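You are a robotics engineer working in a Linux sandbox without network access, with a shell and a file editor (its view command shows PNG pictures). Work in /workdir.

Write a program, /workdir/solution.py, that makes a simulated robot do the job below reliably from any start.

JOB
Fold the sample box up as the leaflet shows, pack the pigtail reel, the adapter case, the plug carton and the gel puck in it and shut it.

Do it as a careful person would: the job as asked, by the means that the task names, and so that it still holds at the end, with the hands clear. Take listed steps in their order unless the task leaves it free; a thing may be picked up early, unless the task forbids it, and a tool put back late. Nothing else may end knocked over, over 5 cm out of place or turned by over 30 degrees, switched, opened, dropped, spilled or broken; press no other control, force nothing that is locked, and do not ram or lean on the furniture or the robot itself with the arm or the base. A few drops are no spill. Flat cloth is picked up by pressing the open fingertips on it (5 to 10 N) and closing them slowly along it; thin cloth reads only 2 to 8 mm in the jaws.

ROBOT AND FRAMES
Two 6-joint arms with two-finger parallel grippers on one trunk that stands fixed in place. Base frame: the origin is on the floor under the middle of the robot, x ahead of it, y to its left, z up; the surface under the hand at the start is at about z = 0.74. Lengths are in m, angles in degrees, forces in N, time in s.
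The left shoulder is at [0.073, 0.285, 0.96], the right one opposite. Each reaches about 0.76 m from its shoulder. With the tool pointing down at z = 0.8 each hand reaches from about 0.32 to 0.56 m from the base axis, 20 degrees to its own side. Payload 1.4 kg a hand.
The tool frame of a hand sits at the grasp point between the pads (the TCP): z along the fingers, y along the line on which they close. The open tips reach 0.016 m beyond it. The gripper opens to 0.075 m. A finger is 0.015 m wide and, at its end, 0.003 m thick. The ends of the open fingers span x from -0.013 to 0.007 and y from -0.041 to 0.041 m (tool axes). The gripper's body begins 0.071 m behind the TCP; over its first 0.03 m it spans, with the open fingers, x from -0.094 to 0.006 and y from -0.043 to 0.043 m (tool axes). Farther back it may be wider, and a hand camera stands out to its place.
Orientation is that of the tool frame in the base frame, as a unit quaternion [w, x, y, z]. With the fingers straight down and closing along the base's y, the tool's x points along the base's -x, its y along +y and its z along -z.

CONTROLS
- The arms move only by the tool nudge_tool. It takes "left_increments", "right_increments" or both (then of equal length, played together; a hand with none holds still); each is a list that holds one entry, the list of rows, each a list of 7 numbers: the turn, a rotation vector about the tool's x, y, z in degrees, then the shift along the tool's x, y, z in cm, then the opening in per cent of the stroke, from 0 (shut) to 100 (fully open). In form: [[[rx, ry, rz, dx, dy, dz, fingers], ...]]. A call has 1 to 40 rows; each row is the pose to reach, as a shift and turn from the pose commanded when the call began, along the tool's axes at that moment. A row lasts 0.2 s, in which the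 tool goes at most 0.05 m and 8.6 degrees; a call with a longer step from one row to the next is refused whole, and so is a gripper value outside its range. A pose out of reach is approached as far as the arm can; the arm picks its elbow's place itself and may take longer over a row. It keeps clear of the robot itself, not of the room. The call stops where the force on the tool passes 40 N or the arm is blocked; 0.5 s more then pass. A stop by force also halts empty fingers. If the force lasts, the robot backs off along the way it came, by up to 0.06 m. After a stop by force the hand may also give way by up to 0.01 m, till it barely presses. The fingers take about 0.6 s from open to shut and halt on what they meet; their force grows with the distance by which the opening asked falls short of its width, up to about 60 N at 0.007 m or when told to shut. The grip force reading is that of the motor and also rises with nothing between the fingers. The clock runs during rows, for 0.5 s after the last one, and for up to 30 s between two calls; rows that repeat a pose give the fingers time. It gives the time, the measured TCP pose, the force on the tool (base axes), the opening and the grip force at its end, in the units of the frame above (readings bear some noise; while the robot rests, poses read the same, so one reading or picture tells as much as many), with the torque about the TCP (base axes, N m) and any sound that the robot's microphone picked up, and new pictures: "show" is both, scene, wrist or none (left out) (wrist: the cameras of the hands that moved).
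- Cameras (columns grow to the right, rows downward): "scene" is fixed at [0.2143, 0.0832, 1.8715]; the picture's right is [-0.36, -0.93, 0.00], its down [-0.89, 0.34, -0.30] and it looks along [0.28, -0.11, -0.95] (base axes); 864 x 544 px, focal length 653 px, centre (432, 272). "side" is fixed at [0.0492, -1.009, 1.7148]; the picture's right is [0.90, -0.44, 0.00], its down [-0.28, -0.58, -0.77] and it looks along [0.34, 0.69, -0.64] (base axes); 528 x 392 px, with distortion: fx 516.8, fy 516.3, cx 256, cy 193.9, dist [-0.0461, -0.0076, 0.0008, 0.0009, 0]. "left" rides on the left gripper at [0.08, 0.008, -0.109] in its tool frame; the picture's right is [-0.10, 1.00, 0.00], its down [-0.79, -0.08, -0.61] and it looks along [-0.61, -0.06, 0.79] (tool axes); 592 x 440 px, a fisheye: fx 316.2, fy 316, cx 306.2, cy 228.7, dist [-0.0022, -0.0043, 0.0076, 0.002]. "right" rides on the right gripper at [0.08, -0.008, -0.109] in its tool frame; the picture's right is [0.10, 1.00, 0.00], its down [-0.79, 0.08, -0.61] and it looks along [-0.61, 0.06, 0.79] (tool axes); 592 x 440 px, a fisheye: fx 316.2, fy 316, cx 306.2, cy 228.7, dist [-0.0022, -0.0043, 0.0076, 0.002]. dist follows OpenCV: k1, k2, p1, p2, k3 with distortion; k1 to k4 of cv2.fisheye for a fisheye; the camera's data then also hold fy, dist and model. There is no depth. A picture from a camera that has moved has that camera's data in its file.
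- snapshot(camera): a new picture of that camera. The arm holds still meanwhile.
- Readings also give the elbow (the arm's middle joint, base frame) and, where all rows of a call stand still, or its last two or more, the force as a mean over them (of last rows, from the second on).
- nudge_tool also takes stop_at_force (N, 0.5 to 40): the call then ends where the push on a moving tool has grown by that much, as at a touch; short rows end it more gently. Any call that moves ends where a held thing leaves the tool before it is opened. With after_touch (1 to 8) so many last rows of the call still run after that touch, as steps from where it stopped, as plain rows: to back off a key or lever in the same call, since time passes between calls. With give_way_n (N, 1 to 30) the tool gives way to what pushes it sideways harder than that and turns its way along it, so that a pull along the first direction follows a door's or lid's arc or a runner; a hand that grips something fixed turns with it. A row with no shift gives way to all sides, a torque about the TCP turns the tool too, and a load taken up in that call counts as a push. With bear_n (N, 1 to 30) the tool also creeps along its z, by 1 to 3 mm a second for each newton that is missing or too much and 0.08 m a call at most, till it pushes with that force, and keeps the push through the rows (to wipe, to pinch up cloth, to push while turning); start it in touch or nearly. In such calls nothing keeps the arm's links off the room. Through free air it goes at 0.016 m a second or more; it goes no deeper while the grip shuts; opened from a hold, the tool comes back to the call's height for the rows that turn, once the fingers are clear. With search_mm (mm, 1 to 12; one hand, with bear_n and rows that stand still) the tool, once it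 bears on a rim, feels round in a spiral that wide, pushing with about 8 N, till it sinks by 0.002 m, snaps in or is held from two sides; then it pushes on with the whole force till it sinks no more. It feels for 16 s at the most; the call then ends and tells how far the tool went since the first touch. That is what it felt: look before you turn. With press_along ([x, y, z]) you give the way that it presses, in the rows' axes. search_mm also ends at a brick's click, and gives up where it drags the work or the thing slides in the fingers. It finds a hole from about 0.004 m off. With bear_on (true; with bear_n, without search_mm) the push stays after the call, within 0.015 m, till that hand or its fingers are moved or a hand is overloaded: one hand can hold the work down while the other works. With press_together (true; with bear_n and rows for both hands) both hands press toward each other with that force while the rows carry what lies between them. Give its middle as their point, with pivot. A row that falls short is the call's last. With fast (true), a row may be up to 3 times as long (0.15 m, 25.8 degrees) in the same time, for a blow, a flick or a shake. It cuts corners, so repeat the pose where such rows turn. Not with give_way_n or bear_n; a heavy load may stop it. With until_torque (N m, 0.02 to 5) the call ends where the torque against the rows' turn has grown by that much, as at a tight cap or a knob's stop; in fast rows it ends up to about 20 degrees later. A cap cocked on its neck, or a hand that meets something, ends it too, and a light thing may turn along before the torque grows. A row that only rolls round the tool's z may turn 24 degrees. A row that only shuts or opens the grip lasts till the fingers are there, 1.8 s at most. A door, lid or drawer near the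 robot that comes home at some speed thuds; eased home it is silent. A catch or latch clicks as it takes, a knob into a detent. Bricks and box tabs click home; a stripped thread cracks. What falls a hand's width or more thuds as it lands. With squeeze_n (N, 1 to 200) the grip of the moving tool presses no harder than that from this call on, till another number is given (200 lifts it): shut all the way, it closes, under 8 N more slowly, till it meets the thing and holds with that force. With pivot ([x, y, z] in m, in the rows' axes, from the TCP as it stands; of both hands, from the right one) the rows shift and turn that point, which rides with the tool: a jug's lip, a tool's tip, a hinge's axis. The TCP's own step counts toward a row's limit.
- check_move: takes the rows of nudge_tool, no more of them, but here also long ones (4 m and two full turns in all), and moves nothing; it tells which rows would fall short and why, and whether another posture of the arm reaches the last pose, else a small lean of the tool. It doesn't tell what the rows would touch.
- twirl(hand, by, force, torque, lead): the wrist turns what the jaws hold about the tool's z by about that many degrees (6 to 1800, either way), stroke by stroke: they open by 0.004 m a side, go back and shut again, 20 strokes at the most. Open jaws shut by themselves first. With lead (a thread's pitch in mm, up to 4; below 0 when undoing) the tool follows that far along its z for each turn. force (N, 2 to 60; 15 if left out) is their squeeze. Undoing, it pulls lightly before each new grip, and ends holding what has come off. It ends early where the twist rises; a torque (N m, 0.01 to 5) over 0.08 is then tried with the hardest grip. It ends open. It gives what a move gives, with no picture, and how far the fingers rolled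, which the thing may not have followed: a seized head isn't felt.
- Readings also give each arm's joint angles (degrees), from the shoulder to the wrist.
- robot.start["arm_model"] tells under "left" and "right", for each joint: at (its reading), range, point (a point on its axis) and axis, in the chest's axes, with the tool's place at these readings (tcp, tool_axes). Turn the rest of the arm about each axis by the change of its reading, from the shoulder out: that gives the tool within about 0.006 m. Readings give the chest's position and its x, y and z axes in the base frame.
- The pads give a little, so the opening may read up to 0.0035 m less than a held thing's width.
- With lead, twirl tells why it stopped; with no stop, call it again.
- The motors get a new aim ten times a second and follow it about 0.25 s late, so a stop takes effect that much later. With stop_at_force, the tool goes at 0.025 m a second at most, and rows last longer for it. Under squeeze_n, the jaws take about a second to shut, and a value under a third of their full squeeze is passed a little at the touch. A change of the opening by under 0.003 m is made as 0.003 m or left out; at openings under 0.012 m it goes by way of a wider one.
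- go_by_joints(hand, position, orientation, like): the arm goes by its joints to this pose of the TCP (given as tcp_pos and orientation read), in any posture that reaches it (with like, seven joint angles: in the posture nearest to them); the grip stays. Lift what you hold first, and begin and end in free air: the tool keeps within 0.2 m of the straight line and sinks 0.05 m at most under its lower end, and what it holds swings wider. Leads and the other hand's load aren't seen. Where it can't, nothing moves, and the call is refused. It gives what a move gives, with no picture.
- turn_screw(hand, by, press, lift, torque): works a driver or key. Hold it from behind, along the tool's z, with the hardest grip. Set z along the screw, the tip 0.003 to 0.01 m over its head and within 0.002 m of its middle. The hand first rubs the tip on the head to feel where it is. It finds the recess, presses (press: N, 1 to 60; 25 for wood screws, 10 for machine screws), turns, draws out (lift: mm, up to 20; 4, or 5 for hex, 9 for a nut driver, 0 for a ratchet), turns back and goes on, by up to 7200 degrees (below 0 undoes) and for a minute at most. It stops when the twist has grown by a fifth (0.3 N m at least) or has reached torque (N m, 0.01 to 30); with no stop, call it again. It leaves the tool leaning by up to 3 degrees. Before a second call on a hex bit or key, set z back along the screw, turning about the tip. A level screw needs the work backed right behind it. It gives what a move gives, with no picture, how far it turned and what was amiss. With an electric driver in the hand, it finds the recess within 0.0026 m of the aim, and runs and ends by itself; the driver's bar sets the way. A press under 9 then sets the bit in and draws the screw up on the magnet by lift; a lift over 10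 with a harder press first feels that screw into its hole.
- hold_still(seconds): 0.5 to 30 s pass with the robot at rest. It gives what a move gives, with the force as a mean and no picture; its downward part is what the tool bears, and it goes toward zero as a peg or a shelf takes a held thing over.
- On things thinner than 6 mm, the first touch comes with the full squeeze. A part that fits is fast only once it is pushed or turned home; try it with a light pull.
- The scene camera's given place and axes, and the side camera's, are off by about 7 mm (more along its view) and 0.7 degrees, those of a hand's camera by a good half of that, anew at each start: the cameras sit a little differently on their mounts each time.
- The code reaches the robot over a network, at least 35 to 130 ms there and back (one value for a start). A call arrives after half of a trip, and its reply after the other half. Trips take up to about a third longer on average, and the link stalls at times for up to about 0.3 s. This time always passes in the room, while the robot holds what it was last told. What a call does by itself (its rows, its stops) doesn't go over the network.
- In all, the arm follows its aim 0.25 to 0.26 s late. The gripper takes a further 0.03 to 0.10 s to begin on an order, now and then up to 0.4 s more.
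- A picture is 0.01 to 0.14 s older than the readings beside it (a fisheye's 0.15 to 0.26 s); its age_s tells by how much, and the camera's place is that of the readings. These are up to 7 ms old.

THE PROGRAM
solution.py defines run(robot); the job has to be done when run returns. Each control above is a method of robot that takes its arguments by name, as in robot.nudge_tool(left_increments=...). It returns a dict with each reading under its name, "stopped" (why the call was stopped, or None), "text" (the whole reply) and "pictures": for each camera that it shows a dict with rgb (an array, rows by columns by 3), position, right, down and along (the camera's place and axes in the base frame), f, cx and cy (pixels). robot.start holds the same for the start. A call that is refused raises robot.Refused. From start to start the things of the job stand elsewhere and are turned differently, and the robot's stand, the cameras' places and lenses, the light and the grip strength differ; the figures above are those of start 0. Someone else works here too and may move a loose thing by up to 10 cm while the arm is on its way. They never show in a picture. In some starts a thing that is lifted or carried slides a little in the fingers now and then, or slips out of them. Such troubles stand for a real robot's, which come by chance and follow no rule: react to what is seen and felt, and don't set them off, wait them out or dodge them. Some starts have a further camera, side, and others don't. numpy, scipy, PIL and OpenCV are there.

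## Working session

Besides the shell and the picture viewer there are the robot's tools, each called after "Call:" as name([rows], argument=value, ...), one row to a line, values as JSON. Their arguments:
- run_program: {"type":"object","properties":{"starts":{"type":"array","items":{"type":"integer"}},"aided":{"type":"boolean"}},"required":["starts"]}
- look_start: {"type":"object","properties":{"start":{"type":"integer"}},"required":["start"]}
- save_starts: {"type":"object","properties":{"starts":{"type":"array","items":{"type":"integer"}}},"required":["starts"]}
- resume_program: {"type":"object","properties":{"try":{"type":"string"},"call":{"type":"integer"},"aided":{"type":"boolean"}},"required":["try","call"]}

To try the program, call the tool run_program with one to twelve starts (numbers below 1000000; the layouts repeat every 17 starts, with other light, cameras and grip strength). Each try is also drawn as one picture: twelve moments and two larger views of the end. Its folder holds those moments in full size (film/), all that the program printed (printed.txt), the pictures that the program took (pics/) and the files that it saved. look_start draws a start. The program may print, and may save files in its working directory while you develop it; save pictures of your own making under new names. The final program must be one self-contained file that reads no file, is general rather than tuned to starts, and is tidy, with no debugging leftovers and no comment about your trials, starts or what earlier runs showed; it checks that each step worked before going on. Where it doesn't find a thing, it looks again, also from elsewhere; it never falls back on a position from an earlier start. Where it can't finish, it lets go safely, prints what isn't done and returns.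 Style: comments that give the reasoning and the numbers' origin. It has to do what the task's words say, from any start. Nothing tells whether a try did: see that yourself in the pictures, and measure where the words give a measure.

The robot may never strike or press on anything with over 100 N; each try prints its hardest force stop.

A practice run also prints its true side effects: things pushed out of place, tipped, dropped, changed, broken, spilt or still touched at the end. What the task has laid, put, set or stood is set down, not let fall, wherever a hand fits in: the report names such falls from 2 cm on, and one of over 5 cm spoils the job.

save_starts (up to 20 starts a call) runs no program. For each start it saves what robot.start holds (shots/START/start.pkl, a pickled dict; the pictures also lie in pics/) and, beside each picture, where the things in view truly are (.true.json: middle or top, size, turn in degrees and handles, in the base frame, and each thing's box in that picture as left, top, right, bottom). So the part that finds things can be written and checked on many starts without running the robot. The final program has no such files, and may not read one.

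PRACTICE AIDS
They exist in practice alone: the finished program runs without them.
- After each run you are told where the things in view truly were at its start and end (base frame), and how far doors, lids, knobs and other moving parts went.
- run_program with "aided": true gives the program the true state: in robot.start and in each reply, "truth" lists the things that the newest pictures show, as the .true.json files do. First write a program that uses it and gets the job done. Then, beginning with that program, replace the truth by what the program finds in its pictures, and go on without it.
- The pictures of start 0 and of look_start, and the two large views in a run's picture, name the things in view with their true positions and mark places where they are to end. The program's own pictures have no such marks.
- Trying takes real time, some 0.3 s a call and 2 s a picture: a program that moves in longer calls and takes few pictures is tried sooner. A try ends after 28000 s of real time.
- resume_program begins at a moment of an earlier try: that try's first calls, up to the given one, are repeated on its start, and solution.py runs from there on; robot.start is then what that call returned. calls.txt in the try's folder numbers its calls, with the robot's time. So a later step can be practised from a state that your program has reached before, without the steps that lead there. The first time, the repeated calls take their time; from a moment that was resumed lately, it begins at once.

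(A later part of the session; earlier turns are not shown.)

Call:
run_program(starts=[1024,1046,1026], aided=true)

```text
start 1024: the program ran to its end; ended at 1152 s after 799 calls; force stops 0; side effects: none; picture: runs/115_start1024/film.png
truly, at the start (base frame, m): sample box middle [0.464, -0.121, 0.741], turned 71.0 degrees; pigtail reel middle [0.425, 0.242, 0.75], turned -17.0 degrees; sample box inside top [0.462, -0.12, 0.743], turned 71.0 degrees; adapter case middle [0.39, -0.46, 0.75], turned 81.0 degrees; plug carton middle [0.351, 0.105, 0.749], turned -21.0 degrees; gel puck middle [0.233, -0.296, 0.749], turned -26.0 degrees; sample box right lid wing middle [0.311, 0.041, 0.741], turned to 0.0 degrees (shut 90.0, open 0.0); sample box left back ear middle [0.334, -0.197, 0.741], turned to 0.0 degrees (shut 90.0, open 0.0); sample box lid flap middle [0.196, -0.03, 0.741], turned to 0.0 degrees (shut 90.0, open 0.0); sample box lid middle [0.281, -0.059, 0.741], turned to 0.0 degrees (shut 90.0, open 0.0); sample box left lid wing middle [0.244, -0.156, 0.741], turned to 0.0 degrees (shut 90.0, open 0.0); sample box left side middle [0.427, -0.229, 0.741], turned to 0.0 degrees (shut 90.0, open 0.0); sample box right back ear middle [0.407, 0.019, 0.741], turned to 0.0 degrees (shut 90.0, open 0.0); sample box back wall middle [0.37, -0.089, 0.741], turned to -0.0 degrees (shut 90.0, open 0.0); sample box left front ear middle [0.523, -0.261, 0.741], turned to -0.0 degrees (shut 90.0, open 0.0); sample box right side middle [0.5, -0.012, 0.741], turned to 0.0 degrees (shut 90.0, open 0.0)
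truly, at the end (base frame, m): sample box middle [0.422, 0.048, 0.741], turned -176.0 degrees; pigtail reel middle [0.375, 0.071, 0.753], turned -82.0 degrees; sample box inside top [0.422, 0.046, 0.743], turned -176.0 degrees; adapter case middle [0.451, 0.071, 0.753], turned -174.0 degrees; plug carton middle [0.394, 0.012, 0.752], turned -176.0 degrees; gel puck middle [0.46, 0.017, 0.752], turned -154.0 degrees; sample box wall top middle [0.417, 0.121, 0.787], turned to 87.4 degrees (shut 90.0, open 0.0); sample box right front ear middle [0.354, 0.116, 0.764], turned to 89.6 degrees (shut 90.0, open 0.0); sample box front wall middle [0.417, 0.124, 0.764], turned to 89.3 degrees (shut 90.0, open 0.0); sample box inner wall middle [0.417, 0.117, 0.765], turned to 91.7 degrees (shut 90.0, open 0.0); sample box lid flap middle [0.417, 0.113, 0.763], turned to 85.1 degrees (shut 90.0, open 0.0); sample box left front ear middle [0.48, 0.126, 0.764], turned to 89.6 degrees (shut 90.0, open 0.0); sample box right side middle [0.331, 0.041, 0.764], turned to 89.5 degrees (shut 90.0, open 0.0); sample box right back ear middle [0.362, -0.03, 0.764], turned to 89.7 degrees (shut 90.0, open 0.0); sample box right lid wing middle [0.335, 0.037, 0.767], turned to 87.6 degrees (shut 90.0, open 0.0); sample box lid middle [0.423, 0.041, 0.784], turned to 94.6 degrees (shut 90.0, open 0.0)
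truly, parts that move: sample box right lid wing turns from 90 (shut) to 0 (open) degrees: 0 at the start, 0 to 150.2 on the way, 87.6 at the end; sample box left back ear turns from 90 (shut) to 0 (open) degrees: 0 at the start, -32.3 to 141.3 on the way, 89.4 at the end; sample box lid flap turns from 90 (shut) to 0 (open) degrees: 0 at the start, 0 to 123.6 on the way, 85.1 at the end; sample box lid turns from 90 (shut) to 0 (open) degrees: 0 at the start, -1 to 94.6 on the way, 94.6 at the end; sample box left lid wing turns from 90 (shut) to 0 (open) degrees: 0 at the start, 0 to 150.3 on the way, 87.6 at the end; sample box left side turns from 90 (shut) to 0 (open) degrees: 0 at the start, 0 to 146.7 on the way, 89.5 at the end; sample box right back ear turns from 90 (shut) to 0 (open) degrees: 0 at the start, -12.7 to 142 on the way, 89.7 at the end; sample box back wall turns from 90 (shut) to 0 (open) degrees: -0 at the start, -5.1 to 90.6 on the way, 87.2 at the end

start 1046: the program ran to its end; ended at 1032 s after 705 calls; force stops 0; side effects: none; picture: runs/115_start1046/film.png
truly, at the start (base frame, m): sample box middle [0.351, 0.04, 0.741], turned -78.0 degrees; pigtail reel middle [0.475, 0.397, 0.75], turned -79.0 degrees; sample box inside top [0.353, 0.04, 0.743], turned -78.0 degrees; adapter case middle [0.529, -0.187, 0.75], turned -75.0 degrees; plug carton middle [0.283, 0.239, 0.749], turned -20.0 degrees; gel puck middle [0.443, -0.237, 0.749], turned 95.0 degrees; sample box right front ear middle [0.275, -0.092, 0.741], turned to -0.0 degrees (shut 90.0, open 0.0); sample box front wall middle [0.254, 0.02, 0.741], turned to -0.0 degrees (shut 90.0, open 0.0); sample box wall top middle [0.228, 0.014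, 0.741], turned to -0.0 degrees (shut 90.0, open 0.0); sample box inner wall middle [0.204, 0.009, 0.741], turned to -0.0 degrees (shut 90.0, open 0.0); sample box right side middle [0.374, -0.072, 0.741], turned to 0.0 degrees (shut 90.0, open 0.0); sample box left side middle [0.328, 0.152, 0.741], turned to 0.0 degrees (shut 90.0, open 0.0); sample box left front ear middle [0.228, 0.131, 0.741], turned to -0.0 degrees (shut 90.0, open 0.0); sample box right back ear middle [0.471, -0.051, 0.741], turned to 0.0 degrees (shut 90.0, open 0.0); sample box left back ear middle [0.424, 0.172, 0.741], turned to 0.0 degrees (shut 90.0, open 0.0); sample box back wall middle [0.448, 0.06, 0.741], turned to -0.0 degrees (shut 90.0, open 0.0)
truly, at the end (base frame, m): sample box middle [0.428, 0.065, 0.741], turned -176.0 degrees; pigtail reel middle [0.384, 0.089, 0.753], turned 86.0 degrees; sample box inside top [0.428, 0.063, 0.743], turned -176.0 degrees; adapter case middle [0.459, 0.087, 0.753], turned -175.0 degrees; plug carton middle [0.398, 0.027, 0.752], turned -176.0 degrees; gel puck middle [0.475, 0.033, 0.752], turned 139.0 degrees; sample box right front ear middle [0.36, 0.133, 0.764], turned to 89.6 degrees (shut 90.0, open 0.0); sample box wall top middle [0.423, 0.138, 0.787], turned to 89.9 degrees (shut 90.0, open 0.0); sample box front wall middle [0.422, 0.141, 0.764], turned to 89.3 degrees (shut 90.0, open 0.0); sample box inner wall middle [0.423, 0.134, 0.764], turned to 89.2 degrees (shut 90.0, open 0.0); sample box lid flap middle [0.423, 0.129, 0.762], turned to 84.3 degrees (shut 90.0, open 0.0); sample box left front ear middle [0.486, 0.143, 0.764], turned to 89.6 degrees (shut 90.0, open 0.0); sample box right side middle [0.337, 0.058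, 0.764], turned to 89.7 degrees (shut 90.0, open 0.0); sample box right lid wing middle [0.341, 0.053, 0.766], turned to 87.6 degrees (shut 90.0, open 0.0); sample box lid middle [0.429, 0.057, 0.783], turned to 95.3 degrees (shut 90.0, open 0.0); sample box right back ear middle [0.368, -0.014, 0.764], turned to 89.4 degrees (shut 90.0, open 0.0)
truly, parts that move: sample box right front ear turns from 90 (shut) to 0 (open) degrees: -0 at the start, -12.7 to 140.1 on the way, 89.6 at the end; sample box front wall turns from 90 (shut) to 0 (open) degrees: -0 at the start, -0 to 91.4 on the way, 89.3 at the end; sample box wall top turns from 90 (shut) to 0 (open) degrees: -0 at the start, -0 to 98.9 on the way, 89.9 at the end; sample box inner wall turns from 90 (shut) to 0 (open) degrees: -0 at the start, -0 to 109.8 on the way, 89.2 at the end; sample box right side turns from 90 (shut) to 0 (open) degrees: 0 at the start, 0 to 140.5 on the way, 89.7 at the end; sample box left side turns from 90 (shut) to 0 (open) degrees: 0 at the start, 0 to 146.6 on the way, 89.7 at the end; sample box left front ear turns from 90 (shut) to 0 (open) degrees: -0 at the start, -27.9 to 141.9 on the way, 89.6 at the end; sample box right back ear turns from 90 (shut) to 0 (open) degrees: 0 at the start, -14.5 to 141.6 on the way, 89.4 at the end

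start 1026: the program ran to its end; ended at 303 s after 215 calls; force stops 0; side effects: none; picture: runs/115_start1026/film.png
truly, at the start (base frame, m): sample box middle [0.4, 0.058, 0.741], turned -121.0 degrees; pigtail reel middle [0.659, 0.159, 0.75], turned -14.0 degrees; sample box inside top [0.401, 0.057, 0.743], turned -121.0 degrees; adapter case middle [0.545, -0.333, 0.75], turned -127.0 degrees; plug carton middle [0.336, 0.41, 0.749], turned 129.0 degrees; gel puck middle [0.447, -0.267, 0.749], turned 93.0 degrees; sample box left front ear middle [0.372, 0.208, 0.741], turned to -0.0 degrees (shut 90.0, open 0.0); sample box wall top middle [0.293, 0.122, 0.741], turned to -0.0 degrees (shut 90.0, open 0.0); sample box front wall middle [0.315, 0.109, 0.741], turned to -0.0 degrees (shut 90.0, open 0.0); sample box inner wall middle [0.271, 0.136, 0.741], turned to -0.0 degrees (shut 90.0, open 0.0); sample box left side middle [0.459, 0.155, 0.741], turned to 0.0 degrees (shut 90.0, open 0.0); sample box right front ear middle [0.253, 0.013, 0.741], turned to -0.0 degrees (shut 90.0, open 0.0); sample box left back ear middle [0.543, 0.104, 0.741], turned to 0.0 degrees (shut 90.0, open 0.0); sample box right side middle [0.34, -0.04, 0.741], turned to 0.0 degrees (shut 90.0, open 0.0); sample box back wall middle [0.485, 0.006, 0.741], turned to -0.0 degrees (shut 90.0, open 0.0); sample box right back ear middle [0.425, -0.091, 0.741], turned to 0.0 degrees (shut 90.0, open 0.0)
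truly, at the end (base frame, m): sample box middle [0.378, -0.027, 0.742], turned -91.0 degrees; pigtail reel middle [0.454, 0.425, 0.75], turned -2.0 degrees; sample box inside top [0.38, -0.027, 0.743], turned -91.0 degrees; adapter case middle [0.35, -0.427, 0.75], turned 180.0 degrees; plug carton middle [0.358, 0.425, 0.749], turned 0.0 degrees; gel puck middle [0.455, -0.43, 0.749], turned 120.0 degrees; sample box right front ear middle [0.275, -0.123, 0.763], turned to -0.4 degrees (shut 90.0, open 0.0); sample box right side middle [0.377, -0.124, 0.763], turned to 75.5 degrees (shut 90.0, open 0.0); sample box right back ear middle [0.475, -0.119, 0.765], turned to 13.6 degrees (shut 90.0, open 0.0); sample box left front ear middle [0.278, 0.072, 0.763], turned to -0.2 degrees (shut 90.0, open 0.0); sample box left side middle [0.38, 0.07, 0.764], turned to 76.1 degrees (shut 90.0, open 0.0); sample box left back ear middle [0.478, 0.065, 0.764], turned to 9.5 degrees (shut 90.0, open 0.0); sample box front wall middle [0.279, -0.025, 0.742], turned to 0.1 degrees (shut 90.0, open 0.0); sample box wall top middle [0.253, -0.025, 0.742], turned to 0.0 degrees (shut 90.0, open 0.0); sample box right lid wing middle [0.573, -0.133, 0.742], turned to 0.0 degrees (shut 90.0, open 0.0); sample box inner wall middle [0.228, -0.025, 0.742], turned to -0.0 degrees (shut 90.0, open 0.0)
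truly, parts that move: sample box left front ear turns from 90 (shut) to 0 (open) degrees: -0 at the start, -0.2 to 0.4 on the way, -0.2 at the end; sample box wall top turns from 90 (shut) to 0 (open) degrees: -0 at the start, -0 to -0 on the way, 0 at the end; sample box front wall turns from 90 (shut) to 0 (open) degrees: -0 at the start, -0 to 0.4 on the way, 0.1 at the end; sample box inner wall turns from 90 (shut) to 0 (open) degrees: -0 at the start, -0 to -0 on the way, -0 at the end; sample box left side turns from 90 (shut) to 0 (open) degrees: 0 at the start, 0 to 131.5 on the way, 76.1 at the end; sample box right front ear turns from 90 (shut) to 0 (open) degrees: -0 at the start, -0.4 to -0 on the way, -0.4 at the end; sample box left back ear turns from 90 (shut) to 0 (open) degrees: 0 at the start, 0 to 51.4 on the way, 9.5 at the end; sample box right side turns from 90 (shut) to 0 (open) degrees: 0 at the start, 0 to 131.1 on the way, 75.5 at the end
```

```bash
cd /workdir; echo ---1026; tail -60 runs/115_start1026/log.txt | cut -c1-230; echo ---1024; grep -n "mark\|>>>\|!!\|survey" runs/115_start1024/log.txt | cut -c1-200 | head -50
```

```text
---1026
=== mark clear_table call 57 t=104
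[63] survey: 252/1 163/1 190/1 box 0.400 0.058 0 y-121 t0 e[3 2 0]-0 
[67] look left 159/3 l tip[-112  -98   24] miss[ 1  0 -3][0 0 0] g0.0/0 F[ 0 -1  0] box 0.400 0.058 0 y-121 t0 e[4 1 0]-0 
[69] look right 151/2 r tip[110  96  31] miss[-2 -3 -1][0 0 0] g0.0/0 F[ 1 -1  0] box 0.400 0.058 0 y-121 t0 e[2 0 0]-0 
[78] slid: l tip[  39 -105    4] miss[ 4 -3  0][0 0 0] g0.0/0 F[ 1 -2  3] r tip[136 179   0] miss[-1  2 -4][0 0 0] g0.0/0 F[-1 -2  9] box 0.392 -0.019 1 y-96 t0 e[10 77 -1]-25 
[85] survey: 241/3 160/0 184/0 box 0.391 -0.019 1 y-96 t0 e[ 3  1 -1]-0 
=== mark lay_out call 86 t=139
[89] look left 124/1 l tip[-39  29  30] miss[ 3 -2 -1][ 0  0 -1] g10.7/0 F[ 0 -1  1] box 0.391 -0.019 1 y-96 t0 e[ 3  0 -1]-0 
[91] pressing 18 (0, -1): l tip[-39  27   1] miss[ 0 -3 -4][ 0  0 -1] g0.0/17 F[-1  0 21] box 0.391 -0.019 0 y-96 t0 e[3 0 0]-0 
[94] look right 75/3 r tip[120 113  17] miss[-2 -1  0][0 0 0] g43.9/0 F[-1  0  2] box 0.391 -0.019 0 y-96 t0 e[3 0 0]-0 
[97] look right 71/1 r tip[120 110  13] miss[ 1  0 -2][0 0 0] g43.9/0 F[0 2 0] box 0.391 -0.019 0 y-96 t0 e[3 0 0]-0 
[100] look right 74/0 r tip[121 110  14] miss[ 0 -1 -2][0 0 0] g43.9/0 F[-1  1  0] box 0.391 -0.019 0 y-96 t0 e[2 0 0]-0 
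[103] at the edge: r tip[104 103   3] miss[-6 -3 -1][-1  1  0] g44.7/4 F[5 7 3] box 0.391 -0.019 0 y-96 t0 e[2 0 0]-0 
[105] lift 8 16 [113. 103.  13.]: r tip[93 93 17] miss[-17 -11   2][-2  3  0] g43.9/0 F[ 0  3 -1] box 0.391 -0.019 0 y-96 t0 e[2 0 0]-0 
[108] look right 92/18 r tip[137 118  34] miss[ 1  0 -1][0 0 0] g43.9/0 F[-1  0 -1] box 0.391 -0.019 0 y-96 t0 e[3 0 0]-0 
[111] look right 73/2 r tip[120 112  17] miss[-2  0  0][0 0 0] g43.9/0 F[ 1 -1  1] box 0.391 -0.019 0 y-96 t0 e[2 0 0]-0 
[113] at the edge: r tip[104 102   3] miss[-5 -3  0][0 1 0] g45.0/4 F[9 5 2] box 0.391 -0.019 0 y-96 t0 e[2 0 0]-0 
[120] lift 11 56 [78. 75. 30.]: r tip[59 64 36] miss[-50 -23  -3][-4  8  1] g43.9/0 F[-2  3 -1] box 0.391 -0.018 0 y-96 t0 e[ 2 -1  0]-0 E++=53/-1
[123] look right 86/11 r tip[138 101  57] miss[ 2  0 -2][0 0 0] g43.9/0 F[-1 -1  0] box 0.391 -0.018 0 y-96 t0 e[ 2 -1  0]-1 E++=40/42
[126] look right 149/0 r tip[147 104  31] miss[1 1 0][0 0 0] g41.1/0 F[ 0 -1  2] box 0.391 -0.018 0 y-96 t0 e[ 2 -1  0]-0 
[129] look right 137/1 r tip[142 104  29] miss[0 0 1][0 0 0] g41.1/0 F[ 1 -2  0] box 0.391 -0.018 0 y-96 t0 e[ 2 -1  0]-0 
[132] look right 145/2 r tip[141 106  30] miss[1 3 1][0 0 0] g41.1/0 F[ 0 -1  1] box 0.391 -0.018 0 y-96 t0 e[ 2 -1  0]-0 
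[135] under: r tip[106 102  21] miss[2 0 1][0 0 0] g41.1/1 F[ 4 -2  3] box 0.391 -0.018 0 y-96 t0 e[ 2 -1  0]-0 S+=2/0 E++=44/43
[137] pinched: r tip[111 108  12] miss[ 2  5 -2][1 0 0] g2.6/24 F[ 0 -1  5] box 0.391 -0.018 0 y-96 t0 e[ 2 -1  0]-0 S+=34/0 E++=-0/0
[142] held 132: r tip[ 74 102  16] miss[-2 -1 -2][-1  1  0] g2.3/23 F[ 3 -2  4] box 0.389 -0.013 1 y-98 t0 e[ 4 -6 -1]2 S+=131/35 E++=2/0
[149] survey: 237/9 136/2 133/0 box 0.381 -0.019 1 y-99 t0 e[ 2 -1 -1]-0 S+=76/76 E++=14/15
[152] look right 209/6 r tip[108   2  61] miss[ 0 -1 -1][0 0 0] g33.5/0 F[-1  0  1] box 0.381 -0.019 1 y-99 t0 e[ 2 -1 -1]-0 
[155] look right 201/11 r tip[106   0  57] miss[0 0 0][0 0 0] g33.5/0 F[0 0 1] box 0.381 -0.019 1 y-99 t0 e[ 2 -1 -1]-0 
[158] pinched: r tip[98 -1 21] miss[ 1 -1  0][0 0 0] g2.1/55 F[0 0 3] box 0.381 -0.020 0 y-99 t0 e[2 0 0]-0 
[162] look right 206/13 r tip[107   0  65] miss[0 0 1][0 0 0] g30.2/0 F[-1 -1 -1] box 0.389 -0.034 1 y-92 t0 e[ 1 -1 -1]-0 
[165] look right 133/1 r tip[41 31 35] miss[-1 -1  0][0 0 0] g0.0/42 F[0 0 1] box 0.389 -0.034 1 y-92 t0 e[ 1  0 -1]-0 
[167] pressing 18 (0, -1): r tip[43 27 -1] miss[ 3 -2 -5][-1 -1  0] g0.0/41 F[ 1  1 21] box 0.389 -0.034 0 y-92 t0 e[1 0 0]-0 
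[170] look left 58/1 l tip[-119  106   13] miss[ 3 -4  1][ 0  0 -1] g43.9/0 F[-1 -3  0] box 0.389 -0.034 0 y-92 t0 e[1 0 0]-0 
[173] look left 59/5 l tip[-122  112   17] miss[-1  1  2][0 0 0] g43.9/0 F[-1 -4  0] box 0.389 -0.034 0 y-92 t0 e[1 0 0]-0 
[176] look left 60/5 l tip[-122  111   13] miss[ 0  0 -3][0 0 0] g43.9/0 F[0 0 1] box 0.389 -0.034 0 y-92 t0 e[1 0 0]-0 
[179] at the edge: l tip[-105  102    5] miss[ 5 -4  0][ 0 -1  0] g44.7/4 F[-6  4  2] box 0.388 -0.034 0 y-92 t0 e[2 0 0]-0 
[186] lift 8 56 [-122.  100.   33.]: l tip[-103   90   37] miss[ 7  2 -3][ 1 -1  0] g44.5/2 F[-4  6  2] box 0.388 -0.034 0 y-92 t0 e[2 0 0]-0 S-=5/-0 E-+=51/0
[190] look left 69/1 l tip[-134  102   42] miss[3 1 3][ 0 -1  0] g43.9/0 F[-1 -2  0] box 0.388 -0.034 0 y-92 t0 e[ 2 -1  0]-0 S-=1/-0 E-+=27/29
[193] look left 129/3 l tip[-145  104   35] miss[0 4 2][0 0 0] g40.0/0 F[ 1 -1  2] box 0.388 -0.034 0 y-92 t0 e[2 0 0]-0 
[196] look left 128/2 l tip[-145  105   29] miss[-2  1  1][0 0 0] g40.0/0 F[0 0 1] box 0.388 -0.034 0 y-92 t0 e[ 2 -1  0]-0 
[199] look left 131/2 l tip[-141  104   29] miss[-1  1  1][0 0 0] g40.0/0 F[0 0 0] box 0.388 -0.034 0 y-92 t0 e[ 2 -1  0]-0 
[201] under: l tip[-109  104   20] miss[-5  1  0][0 0 0] g40.0/0 F[-4 -1  2] box 0.388 -0.034 0 y-92 t0 e[ 2 -1  0]-0 S-=3/-0 E-+=36/29
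[203] pinched: l tip[-114  109   14] miss[-5  6  0][1 0 1] g2.1/55 F[ 0 -1  4] box 0.387 -0.035 0 y-91 t0 e[3 0 0]-1 S-=35/-0 E-+=0/0
[208] held 132: l tip[-71 103  21] miss[5 0 3][ 0 -1 -1] g2.1/55 F[-1 -1  3] box 0.385 -0.037 1 y-91 t0 e[ 5  2 -1]-1 E++=14/16 S-=132/35
Traceback (most recent call last):
  File "solution.py", line 2372, in stages
    for n, f in fs: f(rig); rig.mark(n)
                    ~^^^^^
  File "solution.py", line 2183, in sides_up
    until(rig, "folding a side up", lambda: fold_side(rig, hand), lambda: rig.angle(side) > 60,
    ~~~~~^^^^^^^^^^^^^^^^^^^^^^^^^^^^^^^^^^^^^^^^^^^^^^^^^^^^^^^^^^^^^^^^^^^^^^^^^^^^^^^^^^^^^^
  File "solution.py", line 1067, in until
    survey(rig, *doubts)
    ~~~~~~^^^^^^^^^^^^^^
  File "solution.py", line 1046, in survey
    raise Trouble("the box doesn't look as it should")
<run_path>.Trouble: the box doesn't look as it should

---1024
1:[6] survey: 271/4 189/2 221/2 box 0.464 -0.121 0 y71 t0 e[11  0  0]0 
5:=== mark clear_table call 50 t=77
6:[56] survey: 270/2 187/2 220/2 box 0.464 -0.121 0 y71 t0 e[11  0  0]0 
13:[89] survey: 300/6 287/1 275/2 box 0.432 -0.161 1 y20 t0 e[ 8 -3 -1]-0 
17:[113] survey: 294/7 177/1 234/0 box 0.386 -0.184 1 y-31 t0 e[ 9 -4 -1]-1 
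22:[138] survey: 275/7 140/1 226/4 box 0.358 -0.173 1 y-58 t0 e[ 9 -3 -1]-1 
26:[158] survey: 255/4 154/1 252/3 box 0.343 -0.124 1 y-87 t0 e[ 9 -4 -1]-1 
30:[178] survey: 279/6 164/3 245/5 box 0.360 -0.078 1 y-94 t0 e[10 -4 -1]-1 
31:=== mark lay_out call 179 t=236
45:[228] survey: 250/4 152/4 165/0 box 0.349 -0.077 1 y-96 t0 e[10 -4 -1]-0 S+=76/76 E++=8/10
60:[281] survey: 242/2 186/2 148/1 box 0.343 -0.071 1 y-94 t0 e[10 -5 -1]-1 S-=76/76 E-+=14/17
61:=== mark sides_up call 282 t=377
84:[355] survey: 246/5 185/0 164/2 box 0.343 -0.069 1 y-95 t0 e[10 -4 -1]-1 S-=86/85 E--=82/82
99:[407] !! None ["right hand out of reach, approached as far as the arm can: row 3 (row 3: the arm would meet the robot's body; short by 0.005 m and 0.0 degrees)"]
103:[419] !! anchor [ 0.9 -0.1  3.1 -2.3  0.4  1.4]: box 0.345 -0.071 1 y-94 t0 e[10 -2 -1]-1 
104:[420] !! anchor [ 0.6 -0.   1.9 -1.4  0.1  0.1]: box 0.345 -0.071 1 y-94 t0 e[10 -2 -1]-1 
105:[425] survey: 259/5 192/0 190/1 box 0.345 -0.071 1 y-94 t0 e[10 -4 -1]-1 S+=82/82
106:=== mark ears_in call 426 t=574
107:[426] !! anchor [ 0.5 -0.1  1.7 -1.  -0.1 -0.1]: box 0.345 -0.071 1 y-94 t0 e[10 -4 -1]-1 
117:[468] survey: 335/2 271/0 295/0 box 0.379 0.036 1 y-179 t0 e[12 -5 -1]-0 front=51/51 top=1/0 S+=80/79 E+-=82/84 E--=82/82
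118:=== mark front_up call 469 t=644
123:[488] survey: 396/9 277/0 295/0 box 0.376 0.034 1 y-178 t0 e[12 -5 -1]-1 front=40/37 top=50/55 inner=1/0
124:=== mark front_curled call 489 t=675
139:[523] !! stopped in row 3 (left hand): the held thing left the tool; the commanded pose is now the measured one ['stopped in row 3 (left hand): the held thing left the tool; the commanded pose is 
142:[531] !! None ['heard: click, click']
144:[541] survey: 382/1 283/0 353/0 box 0.377 0.033 1 y-179 t0 e[11 -4 -1]-0 front=90/90 top=79/82 inner=100/98 S+=89/89 E+-=90/89 S-=89/89 E--=90/89
145:=== mark front_rolled call 542 t=734
149:[554] !! stopped in row 4 (right hand): the held thing left the tool; the commanded pose is now the measured one ['stopped in row 4 (right hand): the held thing left the tool; the commanded pose i
151:[562] survey: 389/2 242/4 334/4 box 0.376 0.033 0 y-178 t0 e[11 -4  0]-1 inner=94/98 back=35/32 lid=-1/2
152:=== mark back_up call 563 t=774
174:[640] survey: 386/0 228/1 196/0 box 0.391 0.036 0 y-127 t0 e[11 -5  0]-1 back=32/31 flap=56/57 W+=87/87
175:=== mark edges_in call 641 t=905
187:[718] survey: 392/1 227/0 194/2 box 0.390 0.036 0 y-127 t0 e[11 -5  0]-1 
192:=== mark pack_items call 719 t=1050
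219:[798] survey: 378/5 223/0 301/0 box 0.422 0.048 0 y-176 t0 e[12 -4  0]-1 W-=88/89
220:=== mark lid_shut call 799 t=1152
```

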